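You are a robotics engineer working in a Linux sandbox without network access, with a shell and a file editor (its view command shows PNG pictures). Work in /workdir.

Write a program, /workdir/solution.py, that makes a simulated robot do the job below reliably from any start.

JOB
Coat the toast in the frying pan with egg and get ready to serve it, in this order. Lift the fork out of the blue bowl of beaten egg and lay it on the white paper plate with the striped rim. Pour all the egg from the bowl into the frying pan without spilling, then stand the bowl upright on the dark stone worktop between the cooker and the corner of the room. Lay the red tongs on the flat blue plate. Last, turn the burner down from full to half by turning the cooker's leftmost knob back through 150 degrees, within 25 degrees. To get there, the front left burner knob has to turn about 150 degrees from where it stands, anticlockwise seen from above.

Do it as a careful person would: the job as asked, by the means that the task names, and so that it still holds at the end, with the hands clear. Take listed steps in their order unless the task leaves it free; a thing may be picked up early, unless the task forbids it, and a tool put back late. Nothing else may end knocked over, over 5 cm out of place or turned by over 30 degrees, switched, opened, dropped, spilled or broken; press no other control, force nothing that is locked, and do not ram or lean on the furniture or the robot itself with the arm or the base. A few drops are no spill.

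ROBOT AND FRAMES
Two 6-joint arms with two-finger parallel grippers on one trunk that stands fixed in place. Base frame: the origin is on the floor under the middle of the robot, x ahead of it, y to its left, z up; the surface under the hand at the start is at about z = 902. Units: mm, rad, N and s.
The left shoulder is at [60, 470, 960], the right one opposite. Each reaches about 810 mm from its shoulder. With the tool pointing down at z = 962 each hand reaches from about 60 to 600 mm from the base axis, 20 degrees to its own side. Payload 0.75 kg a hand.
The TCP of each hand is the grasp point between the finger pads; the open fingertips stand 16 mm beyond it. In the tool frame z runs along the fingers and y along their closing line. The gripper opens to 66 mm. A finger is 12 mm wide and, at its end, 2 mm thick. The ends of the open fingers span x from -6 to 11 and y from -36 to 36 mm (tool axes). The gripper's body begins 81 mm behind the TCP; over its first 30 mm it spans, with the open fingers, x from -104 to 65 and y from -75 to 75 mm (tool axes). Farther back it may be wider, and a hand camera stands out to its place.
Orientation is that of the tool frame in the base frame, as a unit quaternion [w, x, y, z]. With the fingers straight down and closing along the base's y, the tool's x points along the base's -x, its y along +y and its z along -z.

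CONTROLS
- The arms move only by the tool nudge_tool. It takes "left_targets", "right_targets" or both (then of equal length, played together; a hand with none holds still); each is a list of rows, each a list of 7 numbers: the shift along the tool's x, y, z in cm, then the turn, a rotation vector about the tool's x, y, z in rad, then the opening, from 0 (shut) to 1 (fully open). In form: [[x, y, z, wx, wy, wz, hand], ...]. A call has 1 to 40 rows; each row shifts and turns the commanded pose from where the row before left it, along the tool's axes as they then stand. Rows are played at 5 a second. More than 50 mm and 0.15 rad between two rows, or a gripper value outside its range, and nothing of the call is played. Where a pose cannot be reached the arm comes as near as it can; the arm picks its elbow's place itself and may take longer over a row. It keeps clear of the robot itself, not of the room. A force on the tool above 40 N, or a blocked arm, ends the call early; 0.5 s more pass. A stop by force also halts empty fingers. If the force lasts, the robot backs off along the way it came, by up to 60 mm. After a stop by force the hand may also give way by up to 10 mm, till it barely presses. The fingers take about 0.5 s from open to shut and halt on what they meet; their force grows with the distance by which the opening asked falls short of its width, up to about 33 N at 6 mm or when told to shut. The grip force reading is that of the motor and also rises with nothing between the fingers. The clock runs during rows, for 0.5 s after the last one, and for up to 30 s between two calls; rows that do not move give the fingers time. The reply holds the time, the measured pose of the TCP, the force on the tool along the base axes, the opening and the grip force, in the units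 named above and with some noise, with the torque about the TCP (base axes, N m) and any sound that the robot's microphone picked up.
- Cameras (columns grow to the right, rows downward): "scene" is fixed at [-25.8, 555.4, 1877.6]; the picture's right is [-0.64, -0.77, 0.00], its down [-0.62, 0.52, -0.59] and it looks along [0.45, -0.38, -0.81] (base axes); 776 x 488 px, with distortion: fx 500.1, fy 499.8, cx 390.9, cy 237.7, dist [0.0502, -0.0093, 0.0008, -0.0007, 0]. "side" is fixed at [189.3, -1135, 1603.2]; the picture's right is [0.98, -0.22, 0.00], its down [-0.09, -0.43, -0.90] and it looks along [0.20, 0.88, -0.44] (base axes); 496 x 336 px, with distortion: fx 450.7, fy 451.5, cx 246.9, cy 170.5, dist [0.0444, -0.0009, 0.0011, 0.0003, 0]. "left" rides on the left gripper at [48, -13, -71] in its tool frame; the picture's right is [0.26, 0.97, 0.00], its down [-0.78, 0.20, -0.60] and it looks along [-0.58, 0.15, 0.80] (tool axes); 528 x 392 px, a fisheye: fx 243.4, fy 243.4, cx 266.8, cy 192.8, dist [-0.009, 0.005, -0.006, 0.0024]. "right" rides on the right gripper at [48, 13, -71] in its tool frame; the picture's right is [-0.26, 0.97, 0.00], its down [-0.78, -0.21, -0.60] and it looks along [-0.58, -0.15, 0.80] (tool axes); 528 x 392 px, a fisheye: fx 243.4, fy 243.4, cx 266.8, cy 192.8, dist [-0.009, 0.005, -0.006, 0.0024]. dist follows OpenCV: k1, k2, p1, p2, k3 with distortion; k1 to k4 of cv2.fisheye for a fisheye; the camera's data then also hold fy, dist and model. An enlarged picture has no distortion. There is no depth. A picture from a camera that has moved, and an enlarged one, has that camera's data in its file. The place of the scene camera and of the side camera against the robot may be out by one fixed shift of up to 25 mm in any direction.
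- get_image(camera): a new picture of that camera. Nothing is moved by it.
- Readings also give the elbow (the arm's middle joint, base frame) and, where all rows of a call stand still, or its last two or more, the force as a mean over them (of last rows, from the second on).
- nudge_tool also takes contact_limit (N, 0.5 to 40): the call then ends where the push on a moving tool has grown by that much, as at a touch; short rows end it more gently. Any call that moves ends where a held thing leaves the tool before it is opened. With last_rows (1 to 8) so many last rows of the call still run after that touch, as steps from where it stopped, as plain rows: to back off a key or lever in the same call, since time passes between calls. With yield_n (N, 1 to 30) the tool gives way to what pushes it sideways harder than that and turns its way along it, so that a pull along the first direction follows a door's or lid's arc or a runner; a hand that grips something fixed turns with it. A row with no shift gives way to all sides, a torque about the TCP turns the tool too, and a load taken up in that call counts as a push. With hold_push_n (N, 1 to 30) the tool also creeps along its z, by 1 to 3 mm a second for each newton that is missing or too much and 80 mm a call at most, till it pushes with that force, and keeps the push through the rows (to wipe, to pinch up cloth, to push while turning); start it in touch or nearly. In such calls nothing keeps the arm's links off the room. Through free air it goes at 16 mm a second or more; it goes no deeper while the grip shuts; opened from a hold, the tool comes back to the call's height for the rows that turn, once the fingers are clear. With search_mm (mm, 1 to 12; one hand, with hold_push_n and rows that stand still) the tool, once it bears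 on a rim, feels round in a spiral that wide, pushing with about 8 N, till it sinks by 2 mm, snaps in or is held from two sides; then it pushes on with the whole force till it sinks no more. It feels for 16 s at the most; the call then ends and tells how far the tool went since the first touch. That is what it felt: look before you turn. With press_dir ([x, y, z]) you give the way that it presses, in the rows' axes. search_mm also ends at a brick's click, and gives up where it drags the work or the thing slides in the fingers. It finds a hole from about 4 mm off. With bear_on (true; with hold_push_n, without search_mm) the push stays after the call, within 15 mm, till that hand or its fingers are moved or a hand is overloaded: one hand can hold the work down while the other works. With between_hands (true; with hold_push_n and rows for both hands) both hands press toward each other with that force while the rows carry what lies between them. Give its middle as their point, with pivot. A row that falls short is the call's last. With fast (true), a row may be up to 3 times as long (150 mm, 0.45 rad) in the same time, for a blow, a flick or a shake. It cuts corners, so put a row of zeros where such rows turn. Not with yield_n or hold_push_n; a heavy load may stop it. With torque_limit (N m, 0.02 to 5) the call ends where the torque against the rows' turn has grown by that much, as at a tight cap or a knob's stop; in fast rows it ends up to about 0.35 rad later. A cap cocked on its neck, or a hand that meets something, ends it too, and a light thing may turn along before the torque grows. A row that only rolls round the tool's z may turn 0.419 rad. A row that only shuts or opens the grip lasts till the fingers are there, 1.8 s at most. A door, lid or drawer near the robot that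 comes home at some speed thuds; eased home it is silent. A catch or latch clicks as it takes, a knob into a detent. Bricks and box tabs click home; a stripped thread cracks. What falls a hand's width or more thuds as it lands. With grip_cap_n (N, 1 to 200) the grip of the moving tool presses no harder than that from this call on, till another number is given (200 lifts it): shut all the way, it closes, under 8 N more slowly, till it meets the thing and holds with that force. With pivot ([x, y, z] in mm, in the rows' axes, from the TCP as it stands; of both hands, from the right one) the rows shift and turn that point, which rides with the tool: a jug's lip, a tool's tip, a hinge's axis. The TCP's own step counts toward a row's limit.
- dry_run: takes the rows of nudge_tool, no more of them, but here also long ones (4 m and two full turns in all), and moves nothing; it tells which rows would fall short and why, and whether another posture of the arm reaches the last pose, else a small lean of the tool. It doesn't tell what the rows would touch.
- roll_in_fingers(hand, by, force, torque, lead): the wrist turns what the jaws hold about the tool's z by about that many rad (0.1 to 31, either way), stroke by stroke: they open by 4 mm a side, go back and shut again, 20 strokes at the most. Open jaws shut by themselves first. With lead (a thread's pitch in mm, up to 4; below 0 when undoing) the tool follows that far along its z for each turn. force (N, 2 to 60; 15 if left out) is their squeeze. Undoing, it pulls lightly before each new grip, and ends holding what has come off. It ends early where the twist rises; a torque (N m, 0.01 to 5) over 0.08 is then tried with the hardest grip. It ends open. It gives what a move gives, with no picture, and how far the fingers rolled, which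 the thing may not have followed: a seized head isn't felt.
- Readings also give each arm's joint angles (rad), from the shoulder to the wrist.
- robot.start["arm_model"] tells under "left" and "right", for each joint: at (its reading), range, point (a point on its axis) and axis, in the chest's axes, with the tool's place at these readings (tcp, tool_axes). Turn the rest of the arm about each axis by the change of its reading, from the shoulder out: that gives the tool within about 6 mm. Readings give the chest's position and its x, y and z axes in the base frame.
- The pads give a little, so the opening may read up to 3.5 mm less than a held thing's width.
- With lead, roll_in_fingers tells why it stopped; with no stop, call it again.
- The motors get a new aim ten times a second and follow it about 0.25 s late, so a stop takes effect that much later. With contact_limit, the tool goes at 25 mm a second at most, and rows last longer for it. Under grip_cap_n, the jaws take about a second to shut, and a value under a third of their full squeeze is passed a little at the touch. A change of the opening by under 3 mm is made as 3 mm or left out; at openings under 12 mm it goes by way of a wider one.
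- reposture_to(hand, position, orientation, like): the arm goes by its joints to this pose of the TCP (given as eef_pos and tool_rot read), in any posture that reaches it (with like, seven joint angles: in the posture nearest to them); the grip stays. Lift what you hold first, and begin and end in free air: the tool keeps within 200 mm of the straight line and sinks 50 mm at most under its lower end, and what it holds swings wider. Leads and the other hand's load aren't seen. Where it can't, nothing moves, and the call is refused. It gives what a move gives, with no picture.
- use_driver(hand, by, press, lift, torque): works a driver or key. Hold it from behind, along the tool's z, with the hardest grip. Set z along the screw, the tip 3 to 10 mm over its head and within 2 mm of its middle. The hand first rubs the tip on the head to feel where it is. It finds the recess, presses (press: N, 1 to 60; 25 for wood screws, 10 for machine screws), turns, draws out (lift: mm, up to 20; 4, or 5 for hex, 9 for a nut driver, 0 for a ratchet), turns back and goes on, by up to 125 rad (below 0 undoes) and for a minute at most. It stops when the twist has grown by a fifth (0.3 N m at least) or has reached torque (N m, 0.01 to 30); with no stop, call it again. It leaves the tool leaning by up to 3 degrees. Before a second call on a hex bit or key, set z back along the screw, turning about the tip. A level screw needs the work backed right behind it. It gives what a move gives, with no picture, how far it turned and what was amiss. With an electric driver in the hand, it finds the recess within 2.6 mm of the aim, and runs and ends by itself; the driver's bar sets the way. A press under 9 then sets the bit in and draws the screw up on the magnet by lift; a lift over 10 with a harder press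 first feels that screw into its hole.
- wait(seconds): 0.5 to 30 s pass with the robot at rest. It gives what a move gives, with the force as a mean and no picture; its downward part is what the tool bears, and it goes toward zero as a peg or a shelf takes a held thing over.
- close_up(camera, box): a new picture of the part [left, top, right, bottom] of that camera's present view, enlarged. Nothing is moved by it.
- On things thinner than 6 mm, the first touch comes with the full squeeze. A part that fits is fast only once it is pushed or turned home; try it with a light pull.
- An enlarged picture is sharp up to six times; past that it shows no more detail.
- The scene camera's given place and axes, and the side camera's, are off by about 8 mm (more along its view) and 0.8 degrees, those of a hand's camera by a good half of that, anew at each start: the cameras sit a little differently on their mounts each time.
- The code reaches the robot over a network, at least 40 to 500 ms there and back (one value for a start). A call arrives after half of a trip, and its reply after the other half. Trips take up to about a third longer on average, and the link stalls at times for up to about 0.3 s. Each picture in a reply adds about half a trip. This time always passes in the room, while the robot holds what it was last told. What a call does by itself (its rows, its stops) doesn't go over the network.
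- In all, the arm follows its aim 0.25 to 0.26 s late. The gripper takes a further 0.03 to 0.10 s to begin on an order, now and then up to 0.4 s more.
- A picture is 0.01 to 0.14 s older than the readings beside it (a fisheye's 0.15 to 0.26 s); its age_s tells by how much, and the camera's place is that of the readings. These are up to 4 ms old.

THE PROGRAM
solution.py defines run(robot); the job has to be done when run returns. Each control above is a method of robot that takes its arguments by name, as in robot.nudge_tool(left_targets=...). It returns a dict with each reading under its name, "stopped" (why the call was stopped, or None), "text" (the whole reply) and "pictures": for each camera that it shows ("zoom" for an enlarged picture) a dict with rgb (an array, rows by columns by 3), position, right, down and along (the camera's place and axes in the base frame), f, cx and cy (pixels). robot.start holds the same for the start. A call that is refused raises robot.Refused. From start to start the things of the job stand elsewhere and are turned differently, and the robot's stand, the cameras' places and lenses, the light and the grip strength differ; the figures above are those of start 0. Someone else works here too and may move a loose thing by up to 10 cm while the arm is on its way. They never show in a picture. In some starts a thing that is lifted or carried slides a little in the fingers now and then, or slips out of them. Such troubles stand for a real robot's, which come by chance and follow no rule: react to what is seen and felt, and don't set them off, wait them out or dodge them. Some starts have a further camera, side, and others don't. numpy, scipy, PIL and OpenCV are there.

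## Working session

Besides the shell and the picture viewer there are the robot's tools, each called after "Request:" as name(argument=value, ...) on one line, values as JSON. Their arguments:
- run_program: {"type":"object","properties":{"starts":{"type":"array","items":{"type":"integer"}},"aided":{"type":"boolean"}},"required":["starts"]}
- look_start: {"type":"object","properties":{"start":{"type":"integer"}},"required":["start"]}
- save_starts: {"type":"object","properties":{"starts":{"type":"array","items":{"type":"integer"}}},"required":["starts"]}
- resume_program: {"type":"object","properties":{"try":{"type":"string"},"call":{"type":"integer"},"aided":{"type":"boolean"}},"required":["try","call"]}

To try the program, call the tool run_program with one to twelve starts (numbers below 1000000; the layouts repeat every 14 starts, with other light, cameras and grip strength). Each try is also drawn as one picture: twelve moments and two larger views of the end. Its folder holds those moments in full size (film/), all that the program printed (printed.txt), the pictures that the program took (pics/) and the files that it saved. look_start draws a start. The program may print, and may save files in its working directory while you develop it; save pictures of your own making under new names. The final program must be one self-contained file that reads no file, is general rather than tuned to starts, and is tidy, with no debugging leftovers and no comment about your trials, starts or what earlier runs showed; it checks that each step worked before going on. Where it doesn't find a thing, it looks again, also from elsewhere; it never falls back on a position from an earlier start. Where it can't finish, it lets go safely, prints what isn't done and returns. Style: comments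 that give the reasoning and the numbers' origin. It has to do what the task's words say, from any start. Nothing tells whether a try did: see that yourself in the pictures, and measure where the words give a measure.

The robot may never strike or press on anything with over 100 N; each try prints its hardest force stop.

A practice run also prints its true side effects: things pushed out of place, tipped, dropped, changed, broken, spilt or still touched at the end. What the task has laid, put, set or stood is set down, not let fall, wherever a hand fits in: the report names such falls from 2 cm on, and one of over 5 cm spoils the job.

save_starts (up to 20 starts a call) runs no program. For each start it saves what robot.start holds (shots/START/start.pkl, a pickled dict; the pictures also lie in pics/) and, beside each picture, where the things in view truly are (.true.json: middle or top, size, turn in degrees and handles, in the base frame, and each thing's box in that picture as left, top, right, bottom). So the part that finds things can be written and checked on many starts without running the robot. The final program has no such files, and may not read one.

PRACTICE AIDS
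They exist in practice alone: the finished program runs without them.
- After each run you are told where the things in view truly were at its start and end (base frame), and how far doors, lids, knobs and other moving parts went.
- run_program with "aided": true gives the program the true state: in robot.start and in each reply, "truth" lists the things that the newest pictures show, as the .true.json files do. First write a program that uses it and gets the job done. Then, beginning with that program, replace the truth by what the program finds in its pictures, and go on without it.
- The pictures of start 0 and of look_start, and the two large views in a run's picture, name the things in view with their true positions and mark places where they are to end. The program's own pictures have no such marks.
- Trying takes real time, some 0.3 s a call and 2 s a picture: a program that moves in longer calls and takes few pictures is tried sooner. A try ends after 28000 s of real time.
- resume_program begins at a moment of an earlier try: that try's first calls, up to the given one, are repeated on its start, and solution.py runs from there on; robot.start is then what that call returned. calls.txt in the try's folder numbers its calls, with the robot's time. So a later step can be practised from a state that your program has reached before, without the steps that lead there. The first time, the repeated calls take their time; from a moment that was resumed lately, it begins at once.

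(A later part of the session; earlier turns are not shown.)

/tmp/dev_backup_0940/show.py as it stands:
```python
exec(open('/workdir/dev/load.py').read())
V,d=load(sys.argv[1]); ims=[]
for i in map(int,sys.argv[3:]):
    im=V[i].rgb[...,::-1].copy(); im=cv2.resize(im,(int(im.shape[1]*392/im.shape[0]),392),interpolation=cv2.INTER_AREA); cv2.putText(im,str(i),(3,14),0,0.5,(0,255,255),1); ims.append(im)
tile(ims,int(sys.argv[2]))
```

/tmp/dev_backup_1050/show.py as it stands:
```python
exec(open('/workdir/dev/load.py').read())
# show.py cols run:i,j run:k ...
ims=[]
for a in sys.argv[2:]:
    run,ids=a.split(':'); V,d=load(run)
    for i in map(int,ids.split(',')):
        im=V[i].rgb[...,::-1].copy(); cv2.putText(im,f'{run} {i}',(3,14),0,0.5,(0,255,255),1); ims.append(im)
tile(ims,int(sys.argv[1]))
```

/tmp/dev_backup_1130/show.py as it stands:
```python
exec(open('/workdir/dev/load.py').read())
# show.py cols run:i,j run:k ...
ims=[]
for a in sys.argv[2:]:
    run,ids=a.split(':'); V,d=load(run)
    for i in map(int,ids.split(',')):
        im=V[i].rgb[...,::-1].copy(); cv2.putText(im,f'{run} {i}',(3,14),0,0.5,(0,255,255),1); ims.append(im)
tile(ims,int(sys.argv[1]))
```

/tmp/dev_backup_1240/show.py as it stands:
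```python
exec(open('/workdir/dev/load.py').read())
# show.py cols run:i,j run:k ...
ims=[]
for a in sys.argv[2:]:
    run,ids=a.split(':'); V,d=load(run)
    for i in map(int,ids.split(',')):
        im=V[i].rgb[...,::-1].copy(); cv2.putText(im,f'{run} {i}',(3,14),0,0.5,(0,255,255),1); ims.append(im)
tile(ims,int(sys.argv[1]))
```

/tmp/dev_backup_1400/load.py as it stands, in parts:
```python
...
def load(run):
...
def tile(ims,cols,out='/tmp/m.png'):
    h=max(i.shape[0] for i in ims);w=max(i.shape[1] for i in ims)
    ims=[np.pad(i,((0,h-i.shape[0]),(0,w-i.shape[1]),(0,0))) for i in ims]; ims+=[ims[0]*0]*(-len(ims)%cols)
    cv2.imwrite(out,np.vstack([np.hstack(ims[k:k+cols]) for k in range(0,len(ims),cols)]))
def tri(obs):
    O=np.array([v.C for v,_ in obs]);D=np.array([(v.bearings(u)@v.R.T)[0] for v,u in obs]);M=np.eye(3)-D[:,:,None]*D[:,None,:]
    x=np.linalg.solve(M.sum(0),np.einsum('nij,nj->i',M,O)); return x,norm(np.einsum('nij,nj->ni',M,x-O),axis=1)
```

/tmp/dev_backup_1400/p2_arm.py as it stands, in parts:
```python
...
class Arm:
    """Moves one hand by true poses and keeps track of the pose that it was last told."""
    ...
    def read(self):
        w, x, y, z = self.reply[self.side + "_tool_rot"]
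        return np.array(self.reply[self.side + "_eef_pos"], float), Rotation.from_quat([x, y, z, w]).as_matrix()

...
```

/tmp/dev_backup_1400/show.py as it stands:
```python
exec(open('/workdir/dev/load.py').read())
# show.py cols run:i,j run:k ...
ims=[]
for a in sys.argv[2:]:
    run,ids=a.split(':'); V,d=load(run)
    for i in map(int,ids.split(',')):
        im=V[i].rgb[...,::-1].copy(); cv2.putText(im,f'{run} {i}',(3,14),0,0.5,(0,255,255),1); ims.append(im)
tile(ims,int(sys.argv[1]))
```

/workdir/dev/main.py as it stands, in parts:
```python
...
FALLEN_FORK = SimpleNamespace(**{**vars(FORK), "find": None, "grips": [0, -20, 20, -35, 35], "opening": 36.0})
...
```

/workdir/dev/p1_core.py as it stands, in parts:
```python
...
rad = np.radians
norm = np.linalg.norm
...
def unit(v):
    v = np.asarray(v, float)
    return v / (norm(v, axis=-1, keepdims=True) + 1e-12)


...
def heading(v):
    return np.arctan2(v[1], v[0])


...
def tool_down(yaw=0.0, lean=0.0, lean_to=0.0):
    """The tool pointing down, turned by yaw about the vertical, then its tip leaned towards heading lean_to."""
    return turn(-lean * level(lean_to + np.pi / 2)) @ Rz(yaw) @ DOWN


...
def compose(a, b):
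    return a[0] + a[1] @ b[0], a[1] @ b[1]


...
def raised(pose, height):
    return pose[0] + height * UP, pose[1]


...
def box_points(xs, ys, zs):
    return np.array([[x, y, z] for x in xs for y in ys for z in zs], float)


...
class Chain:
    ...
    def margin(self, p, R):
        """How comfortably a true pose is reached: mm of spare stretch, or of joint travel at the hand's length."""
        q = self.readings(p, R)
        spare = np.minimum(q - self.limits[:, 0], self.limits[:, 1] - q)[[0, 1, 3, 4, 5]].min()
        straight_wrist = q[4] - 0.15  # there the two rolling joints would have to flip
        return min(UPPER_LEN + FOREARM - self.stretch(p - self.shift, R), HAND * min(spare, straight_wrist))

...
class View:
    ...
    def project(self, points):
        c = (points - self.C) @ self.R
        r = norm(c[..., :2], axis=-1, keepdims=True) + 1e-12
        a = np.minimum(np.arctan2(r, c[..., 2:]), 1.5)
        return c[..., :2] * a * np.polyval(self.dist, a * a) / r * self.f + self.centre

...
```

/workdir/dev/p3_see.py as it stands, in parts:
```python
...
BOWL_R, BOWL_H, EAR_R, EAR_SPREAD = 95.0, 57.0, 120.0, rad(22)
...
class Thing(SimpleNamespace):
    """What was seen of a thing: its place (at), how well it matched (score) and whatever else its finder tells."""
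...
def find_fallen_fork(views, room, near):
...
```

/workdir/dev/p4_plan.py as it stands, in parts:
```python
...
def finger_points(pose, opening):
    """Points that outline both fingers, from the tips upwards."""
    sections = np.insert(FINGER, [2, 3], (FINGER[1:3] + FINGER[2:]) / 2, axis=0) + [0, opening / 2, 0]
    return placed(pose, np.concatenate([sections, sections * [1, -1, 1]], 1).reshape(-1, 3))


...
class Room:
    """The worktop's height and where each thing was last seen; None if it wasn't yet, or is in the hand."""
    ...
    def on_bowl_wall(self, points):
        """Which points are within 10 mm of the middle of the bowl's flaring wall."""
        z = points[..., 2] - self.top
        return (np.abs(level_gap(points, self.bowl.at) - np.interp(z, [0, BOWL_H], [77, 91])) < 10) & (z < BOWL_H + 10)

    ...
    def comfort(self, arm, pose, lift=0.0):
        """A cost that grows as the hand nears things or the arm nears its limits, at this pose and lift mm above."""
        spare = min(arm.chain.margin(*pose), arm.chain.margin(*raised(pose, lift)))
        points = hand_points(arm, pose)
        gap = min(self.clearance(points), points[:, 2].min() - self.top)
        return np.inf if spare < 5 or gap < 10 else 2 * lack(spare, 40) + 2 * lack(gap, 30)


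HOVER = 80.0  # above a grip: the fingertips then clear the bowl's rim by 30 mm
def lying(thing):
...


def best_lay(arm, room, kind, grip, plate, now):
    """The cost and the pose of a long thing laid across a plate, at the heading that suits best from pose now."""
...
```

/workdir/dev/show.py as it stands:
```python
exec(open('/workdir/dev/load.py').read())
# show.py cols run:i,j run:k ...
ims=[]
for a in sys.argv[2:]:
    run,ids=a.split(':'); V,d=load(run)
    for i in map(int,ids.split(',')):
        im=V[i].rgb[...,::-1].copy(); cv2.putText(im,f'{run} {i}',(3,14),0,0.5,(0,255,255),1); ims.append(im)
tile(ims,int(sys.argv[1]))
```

```bash
cd /workdir && cat dev/story.sh; sed -n '/STEP laying the fork/,$p' runs/022_start45/trace.txt | cut -c1-220 | head -100
```

```text
# story.sh run from-pattern lines
awk "/$2/{f=1} f" runs/$1/trace.txt | grep -E '^  >|view|stopped' | sed 's/array//g; s/  */ /g; s/np.float32//g' | awk '/^ view/{v=$2; next} {print "v" v, $0}' | cut -c1-${4:-150} | head -${3:-14}
  > STEP laying the fork on the paper plate
   t=101.0 wall=406 l n=12  p=[ 532.  296. 1089.] off=[0.9 1.5 3.8] rot=[ 0.1 -0.2 -0.3] m=55 F=[-2.  1.  3.] w=66.0 g=0.1 
   view 23 left wall=412
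  > bowl (([568.8, 265.4, 975.3]), score=0.002, ears=2.862) 
   t=102.7 wall=415 l n=5  p=[ 544.  291. 1045.] off=[-2.2  2.4 -1.5] rot=[0.  0.6 0.2] m=50 F=[-22.   9. -11.] w=66.0 g=0.1 
   view 24 left wall=418
  > fork (([561.5, 267.8, 940.3]), score=0.810, yaw=6.161) [(0.81, ([561.5, 267.8, 940.3]), 353)]
  > grip [-1.   0.   4.9]
   t=106.2 wall=424 l n=6  p=[ 562.  267. 1025.] off=[ 1.1 -0.5 -0.4] rot=[-0.5  0.1 -0.2] m=45 F=[-20.  11.  -7.] w=66.0 g=0.1 
   view 25 left wall=427
  > in place (([562.5, 266.8, 940.3]), score=0.786, yaw=6.195)
   t=107.9 wall=429 l n=4  p=[562. 267. 978.] off=[ 1.2 -1.3 -1.9] rot=[0.3 0.1 0.2] m=64 F=[16. -6.  6.] w=30.1 g=0.1 
   view 26 left wall=435
  > in place (([561.5, 265.8, 940.3]), score=0.738, yaw=6.195)
   t=109.8 wall=438 l n=5  p=[560. 268. 944.] off=[-0.4  0.5 -1.1] rot=[ 0.  -0.2 -0.1] m=81 F=[ 5. -4.  7.] w=30.1 g=0.0 
   t=111.2 wall=441 l n=3  p=[560. 269. 944.] off=[-0.4  1.  -1.3] rot=[-0.2  0.  -0.2] m=80 F=[ 3. -2.  7.] w=7.8 g=33.2 
   t=112.6 wall=445 l n=4  p=[560. 269. 962.] off=[-0.6  1.  -3.4] rot=[ 0.2  0.5 -0.1] m=72 F=[-6.  3. -9.] w=7.8 g=33.2 
  > lay 2.313 14.999
   t=114.9 wall=450 l n=16  p=[ 549.  337. 1033.] off=[  28.9 -198.1   32.2] rot=[  0.6  -2.5 -16.4] m=66 F=[1. 0. 1.] w=0.0 g=26.1 stopped in row 6 (left hand): the held thing left the tool; the commanded pose is now th
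   t=115.9 wall=455 l n=2  p=[ 549.  337. 1033.] off=[  28.9 -198.2   32.2] rot=[  0.5  -2.5 -16.4] m=66 F=[1. 0. 0.] w=0.0 g=25.9 
   t=117.1 wall=457 l n=3  p=[ 548.  337. 1080.] off=[-0.9  0.1  6.6] rot=[-0.5 -1.1  0.3] m=46 F=[-23.   5. -12.] w=0.0 g=25.9 
  > slipped [549.6 336.6 940.3]
   t=121.0 wall=463 l n=14  p=[ 334.  130. 1134.] off=[-1.7 -0.7 -0.5] rot=[ 0.8 -0.3  0. ] m=31 F=[-13.  19. -17.] w=65.7 g=0.1 
   view 27 left wall=468
   t=123.3 wall=475 l n=8  p=[ 405.   90. 1137.] off=[ 1.2 -2.1  0.8] rot=[ 0.1 -0.6 -0.1] m=25 F=[-13.  19. -13.] w=65.7 g=0.0 
   view 28 left wall=479
   t=125.5 wall=482 l n=7  p=[ 474.   59. 1124.] off=[-0.7 -0.4  2.4] rot=[-0.3 -0.2 -0.1] m=39 F=[ 2. -5.  9.] w=65.7 g=0.2 
   view 29 left wall=491
   t=128.4 wall=494 l n=11  p=[ 446.  169. 1110.] off=[-1.5  1.7  3.1] rot=[-0.3 -0.3  0.1] m=89 F=[16. -9.  6.] w=65.7 g=0.0 
   view 30 left wall=500
   t=131.8 wall=504 l n=13  p=[ 454.  263. 1115.] off=[-0.3  1.4 -1.1] rot=[-0.2  0.5  0.2] m=37 F=[10. -5.  2.] w=65.7 g=0.1 
   view 31 left wall=507
   t=135.1 wall=511 l n=13  p=[ 466.  271. 1109.] off=[ 1.7 -0.9  1.5] rot=[-0.5 -0.5 -0.1] m=39 F=[ 21. -10.  13.] w=65.7 g=0.0 
   view 32 left wall=515
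   t=138.3 wall=520 l n=12  p=[ 452.  301. 1129.] off=[-0.1 -0.7  0.4] rot=[-0.2 -0.  -0.1] m=68 F=[ 17. -10.  12.] w=65.7 g=0.0 
   view 33 left wall=525
   t=141.9 wall=531 l n=14  p=[ 481.  328. 1099.] off=[-2.6 -1.7  1. ] rot=[-0.5 -0.2 -0. ] m=132 F=[13. -8.  8.] w=65.7 g=0.0 
   view 34 left wall=535
   t=144.8 wall=540 l n=11  p=[ 437.  429. 1131.] off=[-3.4  0.7 -0. ] rot=[-0.3  0.3  0.3] m=103 F=[-13.   6. -11.] w=65.7 g=0.1 
   view 35 left wall=549
   t=147.2 wall=552 l n=8  p=[ 481.  521. 1115.] off=[ 0.7  0.3 -2.2] rot=[-0.9 -0.1 -0.5] m=80 F=[-18.  -3. -12.] w=65.7 g=0.0 
   view 36 left wall=557
   t=149.8 wall=560 l n=9  p=[ 383.  404. 1158.] off=[0.8 3.3 0.7] rot=[0.3 0.  0.5] m=65 F=[ 2.  2. -8.] w=65.7 g=0.1 
   view 37 left wall=564
  > fallen fork [549.6 336.6 940.3] (([501.6, 295. , 962.9]), yaw=2.787, pitch=-0.722, score=0.381) (([501.6, 295. , 962.9, -56. ,  20.7,  52.7]), 0.381) []
   t=162.6 wall=595 l n=7  p=[ 299.  379. 1150.] off=[-0.9  2.7  1.7] rot=[ 0.3 -0.9  0. ] m=75 F=[12. -3. 10.] w=65.7 g=0.1 
   t=164.4 wall=608 r n=6  p=[ 301. -378. 1148.] off=[ 1.3 -1.5  0.2] rot=[-0.6 -0.1 -0. ] m=54 F=[14.  4.  8.] w=66.0 g=0.0 
```

View /workdir/runs/022_start45/film.png

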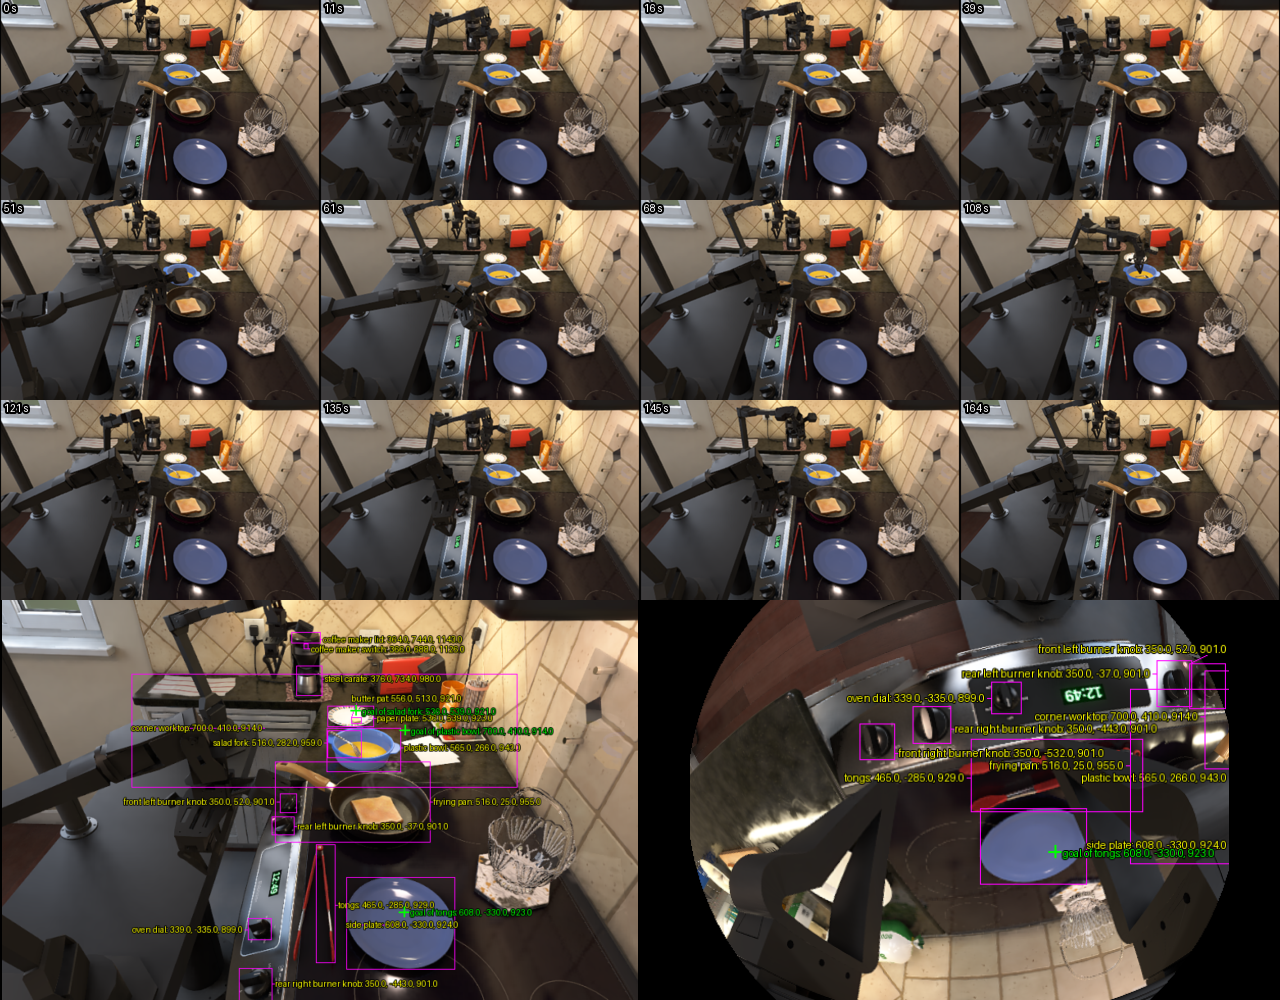

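```bash
cd /workdir && sed -n '/STEP laying the fork/,/STEP pouring/p' runs/022_start43/trace.txt | grep -v "view " | cut -c1-200 | awk 'NR<22 || /  >/' | head -60; sed -n 66,150p dev/p4_plan.py
```

```text
  > STEP laying the fork on the paper plate
   t=115.3 wall=401 l n=11  p=[ 494.  293. 1085.] off=[ 2.2  2.2 -1.5] rot=[0.1 0.1 0.6] m=53 F=[-17.   7.  -8.] w=65.9 g=0.1 
  > bowl (([518. , 264.9, 971.2]), score=0.002, ears=2.862) 
   t=117.8 wall=411 l n=5  p=[ 505.  283. 1045.] off=[ 0.1 -1.6  0.5] rot=[-0.3  0.2 -0.1] m=48 F=[-10.   5.  -3.] w=65.9 g=0.1 
  > fork (([514.3, 265.6, 936.2]), score=0.807, yaw=6.178) [(0.81, ([514.3, 265.6, 936.2]), 354)]
  > grip [-1.   0.   4.9]
   t=122.0 wall=420 l n=6  p=[ 514.  264. 1011.] off=[  1.   -1.9 -10.3] rot=[ 0.2  1.  -0.5] m=69 F=[20. -8.  5.] w=65.9 g=0.0 
  > in place (([514.3, 266.6, 936.2]), score=0.766, yaw=6.213)
   t=124.4 wall=427 l n=4  p=[512. 265. 976.] off=[-1.  -1.  -0.1] rot=[ 0.   0.2 -0. ] m=89 F=[18. -8.  2.] w=30.1 g=0.0 
  > in place (([513.3, 266.6, 936.2]), score=0.754, yaw=6.213)
   t=127.0 wall=434 l n=5  p=[514. 265. 944.] off=[ 0.2 -1.2  3. ] rot=[-0.2 -0.3  0.2] m=102 F=[ 3. -1.  7.] w=30.1 g=0.1 
   t=128.2 wall=436 l n=2  p=[513. 265. 944.] off=[ 0.1 -1.1  2.6] rot=[ 0.  -0.2 -0.2] m=102 F=[-1.  1.  3.] w=30.1 g=0.2 
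   t=129.9 wall=440 l n=3  p=[513. 265. 943.] off=[-0.2 -0.8  1.9] rot=[ 0.1 -0.2 -0.2] m=102 F=[-1.  0.  4.] w=7.7 g=22.1 
   t=131.6 wall=448 l n=4  p=[512. 266. 957.] off=[-1.4  0.1 -4.2] rot=[ 0.2 -0.  -0. ] m=98 F=[ 0. -1. -7.] w=7.7 g=21.6 
  > lay 17.798 0.0
   t=133.8 wall=453 l n=17  p=[ 511.  274. 1030.] off=[ -24.5 -300.3   32.4] rot=[ 0.  -3.4 -6.2] m=68 F=[-3.  2. -2.] w=0.0 g=17.7 stopped in row 4 (left hand): the held thing left the tool; the comm
   t=135.0 wall=455 l n=2  p=[ 511.  274. 1030.] off=[ -24.5 -300.3   32.4] rot=[ 0.  -3.4 -6.2] m=68 F=[-3.  2. -2.] w=0.0 g=16.9 
   t=136.5 wall=457 l n=3  p=[ 509.  271. 1075.] off=[-1.8 -3.   5.1] rot=[-0.1 -0.6 -0.4] m=46 F=[-18.   8. -10.] w=0.0 g=17.5 
  > slipped [511.9 273.7 936.2]
   t=140.2 wall=462 l n=12  p=[ 331.  114. 1136.] off=[ 0.6 -0.6 -1.4] rot=[ 0.3 -0.6  0.3] m=32 F=[-5.  8. -5.] w=65.9 g=0.1 
   t=143.2 wall=474 l n=8  p=[ 402.   73. 1148.] off=[4.3 0.7 4.1] rot=[-0.4 -1.6  0.5] m=27 F=[-5.  7. -1.] w=65.9 g=0.1 
  > fallen fork [511.9 273.7 936.2] (([523.9, 264. , 934. ]), yaw=3.085, pitch=-0.153, score=0.361) (([523.9, 264. , 934. , -62.4,   3.5,   9.7]), 0.361) []
  > grip [ 1.  -0.   4.9]
  > lay 18.199 -135.0
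  > plate (([551.4, 572.7, 924.2]), score=0.001)
  > fork (([577.7, 604.6, 931.2]), score=0.531, yaw=3.961) [(0.77, ([514.3, 266.6, 936.2]), 356), (0.75, ([513.3, 266.6, 936.2]), 356), (0.53, ([577.7, 604.6, 931.2]), 227)]
  > STEP pouring the egg into the pan
        return self.knob.at[0] + 430 - points[:, 0].max() if self.knob else np.inf

    def comfort(self, arm, pose, lift=0.0):
        """A cost that grows as the hand nears things or the arm nears its limits, at this pose and lift mm above."""
        spare = min(arm.chain.margin(*pose), arm.chain.margin(*raised(pose, lift)))
        points = hand_points(arm, pose)
        gap = min(self.clearance(points), points[:, 2].min() - self.top)
        return np.inf if spare < 5 or gap < 10 else 2 * lack(spare, 40) + 2 * lack(gap, 30)


HOVER = 80.0  # above a grip: the fingertips then clear the bowl's rim by 30 mm


def lying(thing):
    return thing.at, Rz(thing.yaw) @ Ry(thing.pitch)


def best_lay(arm, room, kind, grip, plate, now):
    """The cost and the pose of a long thing laid across a plate, at the heading that suits best from pose now."""
    at, best = at_height(plate.at, room.top + kind.height), (np.inf, None)
    for roll in rad([0, -15, 15]):  # rolled about its length it still lies down flat, and the arm reaches farther
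        for yaw in rad(np.arange(-180, 180, 15)):
            pose = compose(compose((at, Rz(yaw)), kind.on_plate), (np.zeros(3), turn([roll, 0, 0])))
            points, tool = placed(pose, kind.points), compose(pose, grip)
            cost = 100 * abs(roll) + 6 * abs(wrap(yaw - heading(now[1][:, 0])))
            if plate is room.paper and room.butter:  # the pat is 30 mm square, and soft
                cost += lack(level_gap(points, plate.at + room.butter.offset).min(), 27)
            if cost < best[0]:
                cost += 2 * lack(room.clearance(points, plate), 35) + room.comfort(arm, tool, 50)
                if cost < best[0] and arm.chain.way_margin(raised(compose(now, grip), 50), raised(tool, 50)) > -20:
                    best = cost, pose
    return best


def best_grip(arm, room, kind, thing, plate):
    """The tool's pose in a long thing's frame: closing across it, and leaned along it as far as the reach asks."""
    options = []
    for lean, flip, grip_at in box_points(rad([0, -12, 12, -24, 24, -36, 36]), (0, np.pi), kind.grips):
        R = tool_down(flip, lean)
        grip = np.array([grip_at, 0, 0]) - kind.depth * R[:, 2], R
        pose = compose(lying(thing), grip)
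        cost = 25 * abs(lean) + 3 * abs(arm.chain.readings(*pose)[5]) + 0.3 * abs(grip_at - kind.grips[0])
        cost += 3 * lack(room.clearance(finger_points(pose, kind.opening)[:8]), 10)  # the fingertips
        cost += 10 * room.on_bowl_wall(finger_points(pose, kind.opening)).sum()
        if not room.on_bowl_wall(finger_points(pose, 0)).any():  # or they would take the bowl
            options.append((cost + room.comfort(arm, pose, HOVER), grip))
    best = np.inf, None
    for cost, grip in sorted(options, key=lambda o: o[0]):
        if cost < best[0]:
            best = min(best, (cost + best_lay(arm, room, kind, grip, plate, lying(thing))[0], grip),
                       key=lambda b: b[0])
    if best[0] == np.inf:
        raise Failed(f"the {kind.name} or the plate is out of reach")
    return best[1]


LIP_R, WALL_FLARE = 88.0, rad(9)
EAR_FREE = rad(42)  # from an ear's middle, for the fingers and for the stream: its 22 degrees and 30 mm of rim
LAST_TILT = rad(100)  # past 77 degrees the wall slopes down to the lip


BOWL_BODY = np.vstack([r * level(np.arange(0, 2 * np.pi, np.pi / 8)) + z * UP for r, z in BOWL_RINGS])


def bowl_points(ears):
    """The bowl's outline in its own frame, with its ears at this heading."""
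    corners = ears + rad([-12, 12, 168, 192])
    return np.vstack([BOWL_BODY, EAR_R * level(corners) - 5 * UP, [[0, 0, -BOWL_H]]])


def rim_grip(lean, flip):
    """The tool astride the wall, 12 mm below the rim, leaned along the wall so that the wrist can stay back."""
    return (np.array([LIP_R - 1, -3 * np.sin(lean), -12]),
            Ry(WALL_FLARE) @ turn([lean, 0, 0]) @ Rz(np.pi / 2 + flip) @ DOWN)


def pour_pose(arm, room, grip, points, pour, tilt):
    """The bowl's pose at a tilt, as low as it may be, and the height of its lip above the worktop.

    pour is the heading of the stream, the lip's place round the rim from the grip, and how far from the pan's
    middle towards the shoulder the stream lands.
    """
    towards, lip_at, short = pour
    home = unit(at_height(arm.chain.shoulder - room.pan.at, 0))
    # Egg starts to run at about 30 degrees; before that the bowl may stay nearer, where the arm reaches better.
```

```bash
cd /workdir && grep -n "def stray_steel" -B2 -A95 dev/p3_see.py; sed -n 1,25p dev/p4_plan.py
```

```text
261-
262-
263:def stray_steel(view, earlier, room):
264-    """From 0 to 1 for each pixel, how much it looks like steel that a picture from the same place didn't show.
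265-
266-    The egg's middle and the plate's floor are plain enough to do without that picture, and a falling fork often
267-    shifts the light plate.
268-    """
269-    rows, columns = np.indices(view.rgb.shape[:2])
270-    rays = view.bearings(np.dstack([columns, rows])).reshape(*rows.shape, 3) @ view.R.T
271-    ground = view.C + rays * (room.top + 15 - view.C[2]) / np.minimum(rays[..., 2:], -0.1)
272-    now, before = (ndimage.gaussian_filter(v.sample(ground, "light"), 0.7) for v in (view, earlier))
273-    low, high = ndimage.minimum_filter(before, 5), ndimage.maximum_filter(before, 5)  # the two fit within 2 pixels
274-    steel = np.clip(np.maximum(now - high, low - now) / 0.06 - 0.3, 0, 1)  # well above the grain
275-    streak = ndimage.maximum_filter(earlier.sample(ground, "white"), 9) > 0.72  # of a lamp
276-    steel[(level_gap(ground, room.bowl.at) < 58) & ~streak] = 1
277-    steel *= np.nan_to_num(steel_in_bowl(view, ground, room.bowl), nan=1)
278-    for paper in room.first_paper, room.paper:
279-        steel[covered(view, ground, paper.at, PAPER_R + 4) & ~covered(view, ground, room.bowl.at, BOWL_R)] = np.nan
280-    steel = np.fmax(steel, steel_on_paper(view, ground, room.paper))
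281-    solid = ndimage.grey_closing(np.nan_to_num(steel), 4)  # joins the tines
282-    return np.where(np.isnan(steel + now), np.nan, solid).astype(np.float32)
283-
284-
285-def find_fallen_fork(views, room, near):
286-    """The fork in any pose, from the first round's pictures taken again; yaw and pitch point to either of its ends.
287-
288-    Each point in space is rated by the share of pictures that show stray steel there. The fork is the bar that covers
289-    most of that with none beside it, and that could lie so. It is sought by ever finer random trials.
290-    """
291-    corner, along, chance = at_height(near - 200, room.top), np.linspace(-64, 64, 33), np.random.default_rng(0)
292-    space = corner + 2.0 * np.indices((200, 200, 48)).transpose(1, 2, 3, 0)
293-    for view, before in zip(views, room.first_views):
294-        view.layers["steel"] = stray_steel(view, before, room)
295-    votes = np.array([view.sample(space.reshape(200, -1, 3), "steel") for view in views])
296-    share = (np.nansum(votes, 0) / np.maximum(np.isfinite(votes).sum(0), 4)).reshape(space.shape[:3])
297-
298-    def line(bars):  # a bar is its middle and its direction
299-        return bars[:, None, :3] + along[:, None] * unit(bars[:, None, 3:])
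300-
301-    def beside(bars, gap):
302-        aside = gap * unit(np.cross(UP, bars[:, None, 3:]))
303-        return sum(ndimage.map_coordinates(share, (line(bars) + s * aside - corner).T / 2, order=1).T for s in (-1, 1))
304-
305-    def rating(bars):
306-        z, on_wall = line(bars)[..., 2] - room.top, room.on_bowl_wall(line(bars))
307-        in_solid, on_rim = ((z < 2) | on_wall & (z < BOWL_H - 12)).sum(1), (on_wall & (z > BOWL_H - 12)).any(1)
308-        # It lies within its own 24 mm of the ground or, more rarely, juts up to 30 mm over the rim that props it.
309-        afloat = (z.min(1) - 20).clip(0) + (z.max(1) - 30 - BOWL_H * on_rim).clip(0) + 5 * on_rim
310-        # The middle counts a little more, which centres the bar on what shows of it.
311-        shown = np.average(beside(bars, 2) - beside(bars, 17), 1, 1 - (along / 110) ** 2) / 2
312-        too_far = (level_gap(bars[:, :3], near) - 90).clip(0)  # for a bounce
313-        return shown - in_solid / 20 - afloat / 50 - too_far / 200
314-
315-    ridge = (share - ndimage.uniform_filter(share, (15, 15, 1))).ravel()
316-    seeds = space.reshape(-1, 3)[chance.choice(ridge.argsort()[-2000:], 40000)]
317-    ways = unit(chance.normal(size=seeds.shape) * [1, 1, 0.3])
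318-    bars = np.c_[seeds + chance.choice(along, (len(seeds), 1)) * ways, 60 * ways]
319-    for spread in 8, 8, 8, 4, 4, 2, 1:
320-        bars = bars[rating(bars).argsort()[-40:]]
321-        bars = np.vstack([bars, np.repeat(bars, 200, 0) + spread * chance.normal(size=(200 * len(bars), 6))])
322-    score, (at, way) = rating(bars).max(), np.split(bars[rating(bars).argmax()], 2)
323-    find_fallen_fork.debug = share, np.r_[at, way], score  #DEV
324-    return Thing(at=at, yaw=heading(way), pitch=-np.arcsin(unit(way)[2]), score=score) if score > 0.05 else None
325-
326-
327-def find_tongs(view, near, span, yaw=None):
328-    """The tongs as a red V; at is the middle of its axis, yaw the heading of its tips."""
329-    grid, allowed = search_grid(near, span, 160, near[2], 2)
330-    red = (view.sample(grid, "red") / 0.25).clip(0, 1)
331-
332-    def outside(u, v):  # the legs spread by 0.107 mm a mm, and are bare steel from 36 to 81
333-        leg = np.abs(np.abs(v) - 20 - 0.107 * u) - 3
334-        return np.where((np.abs(u) > 150) | (np.abs(u - 58) < 17), 99, np.maximum.reduce(
335-            [leg, np.abs(u) - 136, 22 - np.abs(u - 58)]))
336-
337-    score, centre, yaw = match_outline(red, grid, allowed, 2, 150, outside, yaw)
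338-    find_tongs.debug = score, centre, yaw  #DEV
339-    return Thing(at=centre, score=score, yaw=yaw) if score > 0.35 else None
340-
341-
342-def egg_share(view, pose, inner, outer):
343-    """The share of yellow on what is seen of a ring at this pose; NaN if too little of it is seen."""
344-    grid = plane_grid(np.zeros(3), outer, 2.0)
345-    yellow = view.sample(placed(pose, grid), "yellow")[ring_kernel(inner, outer, 2.0)]
346-    seen = np.isfinite(yellow)
347-    return (yellow[seen] > 0.15).mean() if seen.mean() > 0.1 else np.nan
348-
349-
350-# The bowl's own frame: origin in the middle of its rim, z up, x towards the grip. Its rim is turned down outside.
351-BOWL_RINGS = (91, 0), (BOWL_R, -10), (78, -BOWL_H)
352-
353-
354-def seat_of_bowl(view, grip):
355-    """The tool's pose in the held bowl's frame, by the rim's outline in the holding hand's picture; or None.
356-
357-    The bowl can turn about the fingertips in any way, but shift only a little.
358-    """


# ---------------------------------------------------------------- planning round the things

def hand_points(arm, pose):
    """Points that outline the hand behind its fingers, and the forearm; the task's sizes, refined by pictures."""
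    side = 13 * arm.chain.mirror
    own = np.vstack([box_points((-15, 6, 28), np.linspace(-76, 76, 9), (-78, -100)),  # the fingers' rail
                     box_points((45, 66), (side - 16, side + 16), (-70, -95)),  # the camera
                     box_points((-110, -70), (-22, 22), (-98, -140)),  # the bracket opposite it
                     box_points((-35, 35), (-40, 40), (-135, -170, -215))])  # the wrist
    elbow, wrist = arm.chain.forward(arm.chain.readings(*pose))[2:]
    return np.vstack([placed(pose, own), np.linspace(wrist, elbow, 6) - 35 * UP])


def finger_points(pose, opening):
    """Points that outline both fingers, from the tips upwards."""
    sections = np.insert(FINGER, [2, 3], (FINGER[1:3] + FINGER[2:]) / 2, axis=0) + [0, opening / 2, 0]
    return placed(pose, np.concatenate([sections, sections * [1, -1, 1]], 1).reshape(-1, 3))


def lack(value, wanted):
    return max(0.0, wanted - value)
```

```bash
cd /workdir && cat /tmp/t7.py; cat dev/plantest.py | head -30; grep -E "  > " runs/022_start45/trace.txt | head -12 | cut -c1-200
```

```text
exec(open('/tmp/t6.py').read().split("if __name__=='__main__':\n    out")[0])
out=[]
for run in sorted(glob.glob('runs/'+sys.argv[1]+'_*')):
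    run=run[5:]
    for views,early,room,near,t in cases(run)[:1]:
        room.bowl=best_of(find_bowl(v,room.top,room.bowl.at,130) for v in views); t0=time.time()
        room.first_views=early; room.first_paper=room.first_paper or room.paper; room.paper=best_of(find_paper_plate(v,room.top,room.paper.at,130) for v in views) or room.paper
        f=find_fallen_fork(views,room,near); _,bar,score=find_fallen_fork.debug
        d=Rz(rad(t['yaw'])).T@(bar[:3]-t['centre']); w=unit(bar[3:])
        print(run,f'score {score:.2f} off',d,'dyaw %.0f pitch %.0f'%(np.degrees(wrap(heading(w)-rad(t['yaw']))),-np.degrees(np.arcsin(w[2]))),'tilt',t['tilt'],'z',t['centre'][2],'r %.0f'%level_gap(np.array(t['centre']),room.bowl.at),'%.1fs'%(time.time()-t0))
        s=find_fallen_fork.debug[0].max(2); s=cv2.resize(np.repeat((s*255).astype(np.uint8)[...,None],3,2),(400,400))
        c=near-200; px=lambda p:tuple(int(x) for x in (p-c)[[1,0]])
        cv2.line(s,px(bar[:3]-64*w),px(bar[:3]+64*w),(0,0,255),1); cv2.circle(s,px(bar[:3]+64*w),4,(0,0,255))
        tc=np.array(t['centre']); tw=level(rad(t['yaw'])); cv2.line(s,px(tc-64*tw),px(tc+64*tw),(0,255,0),1)
        out.append(s[50:350,50:350])
tile(out,6,'/tmp/m'+sys.argv[1]+'.png')
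exec(open('/workdir/dev/load.py').read())
exec(open('/workdir/dev/main.py').read())
import json
def layout(s):
    d={}
    for f in glob.glob(f'/workdir/shots/{s}/pics/*.true.json'):
        for t in json.load(open(f))['things']: d[t['name']]=t
    r=Room(); r.top=914.; c=lambda n,z: at_height(d[n]['centre'],914+z)
    r.bowl=Thing(at=c('plastic bowl',57),ears=rad(d['plastic bowl']['yaw'])); r.paper=Thing(at=c('paper plate',12)); r.plate=Thing(at=c('side plate',18))
    y=rad(d['frying pan']['yaw']); r.pan=Thing(at=c('frying pan',53)-87*level(y)); r.handle=Thing(yaw=y)
    r.knob=Thing(at=np.array(d['front left burner knob']['pivot']),axes=PANEL,pointer=rad(60))
    r.tongs=Thing(at=c('tongs',15)-[15,0,0],yaw=rad(-90)); r.fork=Thing(at=c('plastic bowl',22),yaw=rad(-6 if s else -175))
    return r
class Rb: start=_st
def arms():
    L,Rr=Arm(Rb,'left'),Arm(Rb,'right')
    return L,Rr
SAY=lambda *a: None
def lean_of(g): return np.degrees(np.arcsin(g[1][0,2])).round(), int(g[1][1,1]<0)
def test(room,tag=''):
    L,Rr=arms(); out=[tag]
    for arm,kind,th,pl in ((L,FORK,room.fork,room.paper),(Rr,TONGS,room.tongs,room.plate)):
        t=time.time()
        try:
            g=best_grip(arm,room,kind,th,pl); c,p=best_lay(arm,room,kind,g,pl,lying(th))
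            out.append(f"{kind.name} lean,flip={lean_of(g)} m={arm.chain.margin(*raised(compose(lying(th),g),80)):.0f} lay c={c:.0f} yaw={np.degrees(heading(p[1][:,0])):.0f} roll={np.degrees(np.arcsin(p[1][2,1])):.0f} m={arm.chain.margin(*raised(compose(p,g),50)):.0f} {time.time()-t:.1f}s")
        except Failed as e: out.append(str(e))
    t=time.time()
    try:
        yaw,g=best_rim_grip(L,room); t1=time.time()-t; b=room.bowl; room.bowl=None; ears=b.ears-yaw
  > STEP finding the things
  > left [ 70  78  45  78 111 130 100  77  99  70 112] [-0.0, -0.01, -1.63, -1.46, 2.08, 2.26] [-0.   1.6 -1.2]
  > bowl (([567.4, 265.4, 973.7]), score=0.002, ears=2.757)
  > paper plate (([536.9, 539.3, 928.7]), score=0.003)
  > pan (([596.5, -10.5, 969.2]), score=0.003)
  > butter Thing(offset=([  6., -32.,  -4.]), score=0.908)
  > pan's handle Thing(yaw=2.713, score=0.599)
  > knob None (([358.8,  48.8, 892.2]), 59.999, 0.399) [0.2 0.3 0.1 0.4 0.3]
  > right [45 35 58 58 41 48 47 49 42 42 50] [-0.0, 0.32, -2.15, 1.0, -3.54, -3.99] [ 2.8 -0.5 -2.6]
  > blue plate (([ 608.4, -327.9,  933.2]), score=0.002)
  > tongs (([ 450.4, -281.9,  931.7]), score=0.592, yaw=4.712)
  > STEP laying the fork on the paper plate
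```

```bash
cd /workdir && python3 dev/show.py 3 022_start45:27,29,31,32,33,34
```

```text
(no output)
```

View /tmp/m.png

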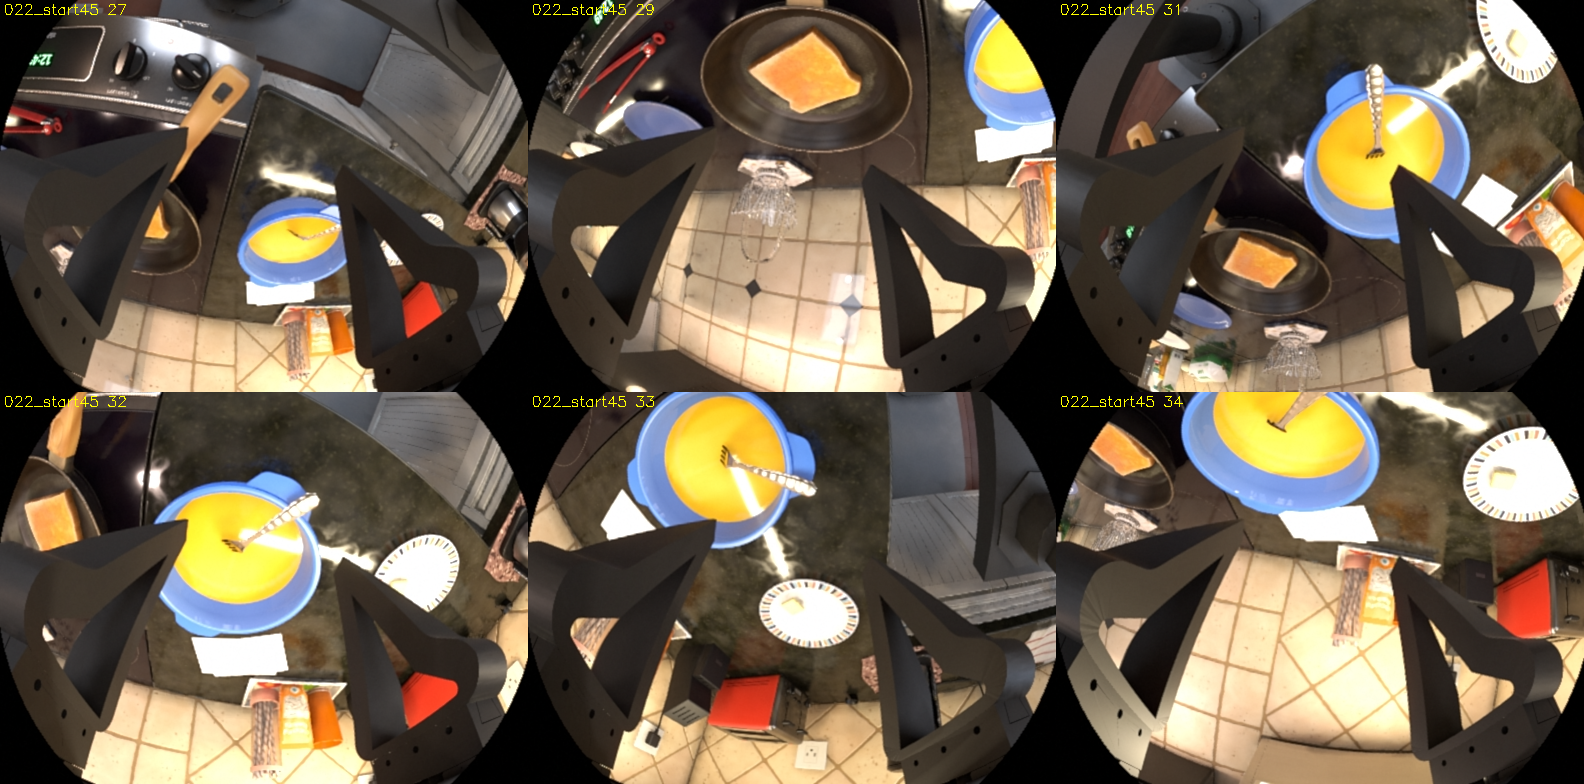

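```bash
cd /workdir && cat > /tmp/t9.py <<'E'
exec(open('/workdir/dev/load.py').read())
exec(open('/workdir/dev/main.py').read())
V,d=load('022_start45')
a=tri([(V[31],(319,66)),(V[32],(316,104)),(V[33],(285,98))]); b=tri([(V[31],(319,157)),(V[32],(228,153)),(V[33],(194,63))]); print(a,b,norm(a[0]-b[0]),np.degrees(heading(a[0]-b[0])),np.degrees(np.arcsin(unit(a[0]-b[0])[2])))
room=Room(); room.top=975.3-BOWL_H; print(room.top,BOWL_H)
room.bowl=Thing(at=np.array([568.8,265.4,975.3]),ears=2.862); room.paper=Thing(at=np.array([536.9,539.3,928.7])); room.pan=Thing(at=np.array([596.5,-10.5,969.2])); room.handle=Thing(yaw=2.713); room.knob=Thing(at=np.array([358.8,48.8,892.2])); room.plate=Thing(at=np.array([608.4,-327.9,933.2]))
room.first_views=V[:11]; room.first_paper=room.paper
f=find_fallen_fork(V[27:38],room,np.array([549.6,336.6,940.3])); print(f); w=lying(f)[1][:,0]; print(f.at+64*w,f.at-64*w)
class Rb: start=_st
arm=Arm(Rb,'left'); arm.chain=d['ch']['left']; kind=FALLEN_FORK; thing=f
for lean, flip, grip_at in box_points(rad([0, -12, 12, -24, 24, -36, 36,-48,48]), (0, np.pi), kind.grips):
    R = tool_down(flip, lean); grip = np.array([grip_at, 0, 0]) - kind.depth * R[:, 2], R; pose = compose(lying(thing), grip)
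    wall=room.on_bowl_wall(finger_points(pose, 0)).sum(); c=room.comfort(arm,pose,HOVER)
    if c<np.inf: print(round(np.degrees(lean)),round(flip),grip_at,'wall',wall,'comfort %.0f'%c,'m %.0f %.0f'%(arm.chain.margin(*pose),arm.chain.margin(*raised(pose,80))),'lay',best_lay(arm,room,kind,grip,room.paper,lying(thing))[0] if not wall else '')
E
python3 /tmp/t9.py
```

```text
(array([463.5, 317.4, 979. ]), array([1.4, 1. , 0.4])) (array([556.1, 257.4, 939. ]), array([1.1, 1.5, 1.1])) 117.3267955387976 147.07214746631834 19.95669287399229
918.3 57.0
Thing(at=array([501.3, 295.5, 962.8]), yaw=-0.3432898374282425, pitch=0.7206351392637395, score=0.38006344204915365)
[546.5 279.3 920.6] [ 456.   311.7 1005.1]
24 0 -20.0 wall 4 comfort 60 m 48 10 lay 
24 0 -35.0 wall 4 comfort 55 m 55 12 lay 
36 0 0.0 wall 8 comfort 3 m 75 39 lay 
36 0 -20.0 wall 4 comfort 0 m 83 44 lay 
36 0 20.0 wall 5 comfort 16 m 66 32 lay 
36 0 -35.0 wall 4 comfort 0 m 89 48 lay 
36 0 35.0 wall 0 comfort 26 m 59 27 lay 28.114024315182444
48 0 0.0 wall 8 comfort 0 m 114 75 lay 
48 0 -20.0 wall 4 comfort 0 m 122 80 lay 
48 0 20.0 wall 8 comfort 0 m 106 69 lay 
48 0 -35.0 wall 4 comfort 0 m 127 84 lay 
48 0 35.0 wall 1 comfort 0 m 99 65 lay 
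```

```bash
cd /workdir && sed -n 195,262p dev/p3_see.py; cat >> /tmp/t9.py <<'E'
ims=[]
for v in V[27:38]:
    s=v.layers['steel']; im=v.rgb[...,::-1].copy(); g=np.repeat((np.nan_to_num(s)*255).astype(np.uint8)[...,None],3,2); g[np.isnan(s)]=(80,0,0)
    for p,q,c in ((a[0],b[0],(0,255,0)),(f.at+64*w,f.at-64*w,(0,0,255))):
        for u in v.project(np.linspace(p,q,9)): cv2.circle(g,tuple(int(x) for x in u),1,c,-1)
    u=v.project(f.at).astype(int); x,y=np.clip(u[0]-90,0,528-180),np.clip(u[1]-90,0,392-180)
    ims.append(cv2.resize(np.hstack([im[y:y+180,x:x+180],g[y:y+180,x:x+180]]),None,fx=1.4,fy=1.4))
tile(ims,3)
E
python3 /tmp/t9.py >/dev/null
```

```text
def match_outline(image, grid, allowed, step, length, distance_outside, yaw=None):
    """The place and heading at which a shape best covers the image's high values and has low ones round it.

    Hidden parts count for nothing until they make up over a third of the shape. With yaw, only headings within
    11 degrees of it are tried.
    """
    u, v = plane_grid(np.zeros(3), step * np.ceil(length / step), step)[..., :2].transpose(2, 0, 1)
    seen, image = np.isfinite(image).astype(np.float32), np.nan_to_num(image).astype(np.float32)

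    def mean(weights):
        total, share = (cv2.filter2D(layer, -1, (weights / weights.sum()).astype(np.float32),
                                     borderType=cv2.BORDER_CONSTANT) for layer in (image, seen))
        return total / np.maximum(share, 0.65)

    def at_heading(a):
        d = distance_outside(u * np.cos(a) + v * np.sin(a), v * np.cos(a) - u * np.sin(a))
        inside, flank = np.clip(0.5 - d / step, 0, 1), np.clip(3 - np.abs(d - 4), 0, 1)
        return (*best_cell(mean(inside) - mean(flank) + allowed, grid), a)

    headings = rad(np.arange(0, 360, 4)) if yaw is None else yaw + rad(np.arange(-8, 9, 4))
    rough = max(map(at_heading, headings), key=lambda m: m[0])
    return max(map(at_heading, rough[2] + rad(np.arange(-3, 4))), key=lambda m: m[0])


def covered(view, grid, centre, radius):
    """Which cells of a grid lie in line with a level disc, as the camera sees them."""
    crossing = view.C + (grid - view.C) * (centre[2] - view.C[2]) / (grid[..., 2:] - view.C[2])
    return level_gap(crossing, centre) < radius


def steel_in_bowl(view, grid, bowl):
    """From 0 to 1, how little each cell looks like the egg or like the bowl's wall."""
    inside = covered(view, grid, bowl.at, BOWL_R - 7)
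    yellow, blue = (view.sample(grid, name) for name in ("yellow", "blue"))
    egg, wall = (np.nanpercentile(np.r_[colour[inside & (colour > 0.04)], 0.1], 50) for colour in (yellow, blue))
    odd = np.clip(1.6 - 2 * np.maximum(yellow / egg, 1.5 * blue / wall), 0, 1)
    odd[view.sample(grid, "white") > 0.72] *= 0.35  # a lamp's streak has the fork's shape, but is bright all over
    return np.where(inside, odd, np.nan)


def steel_on_paper(view, grid, paper):
    """From 0 to 1, how much fine detail each cell of the plate has: steel mirrors any shade, but never an even one."""
    floor = covered(view, grid, paper.at - 5 * UP, 59)  # inside the stripes
    light = np.where(floor, view.sample(grid, "r+g"), np.nan)  # without blue, the butter is as light as the plate
    filled = np.nan_to_num(np.where(np.isnan(light), mean_under(light, np.ones((15, 15)), 0.02), light))
    detail = np.abs(ndimage.gaussian_filter(filled, 0.7) - ndimage.gaussian_filter(filled, 2.5))
    odd = np.clip(detail / (0.03 + 0.04 * np.nanmedian(np.r_[light.ravel(), 1])), 0, 1)
    # Closing fills the fork between its edges; the blur above has widened it by 3 mm.
    odd = cv2.morphologyEx(odd, cv2.MORPH_CLOSE, ring_kernel(0, 5, 1).astype(np.uint8))
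    return np.where(np.isnan(light), np.nan, cv2.erode(odd, ring_kernel(0, 3, 1).astype(np.uint8)))


def find_fork(view, room, near, span, yaw=None):
    """The fork by its outline, in the bowl or on its plate; at is its middle, yaw the heading of its tines."""
    grid, allowed = search_grid(near, span, 80, near[2], 1)
    if level_gap(near, room.bowl.at) < level_gap(near, room.paper.at):
        steel, first, last, least = steel_in_bowl(view, grid, room.bowl), -34, 44, 0.55  # both ends are sunk in egg
    else:
        steel, first, last, least = steel_on_paper(view, grid, room.paper), -66, 64, 0.3

    def outside(u, v):
        return np.where((u < first) | (u > last), 99, np.abs(v) - np.interp(u, *FORK_SHAPE))

    score, centre, tines = match_outline(steel, grid, allowed, 1, 78, outside, yaw)
    find_fork.debug = score, centre, tines; find_fork.all = getattr(find_fork, 'all', [])[-2:] + [(round(score, 2), centre, round(np.degrees(tines)))]; find_fork.map = steel  #DEV
    return Thing(at=centre, score=score, yaw=tines) if score > least else None
```

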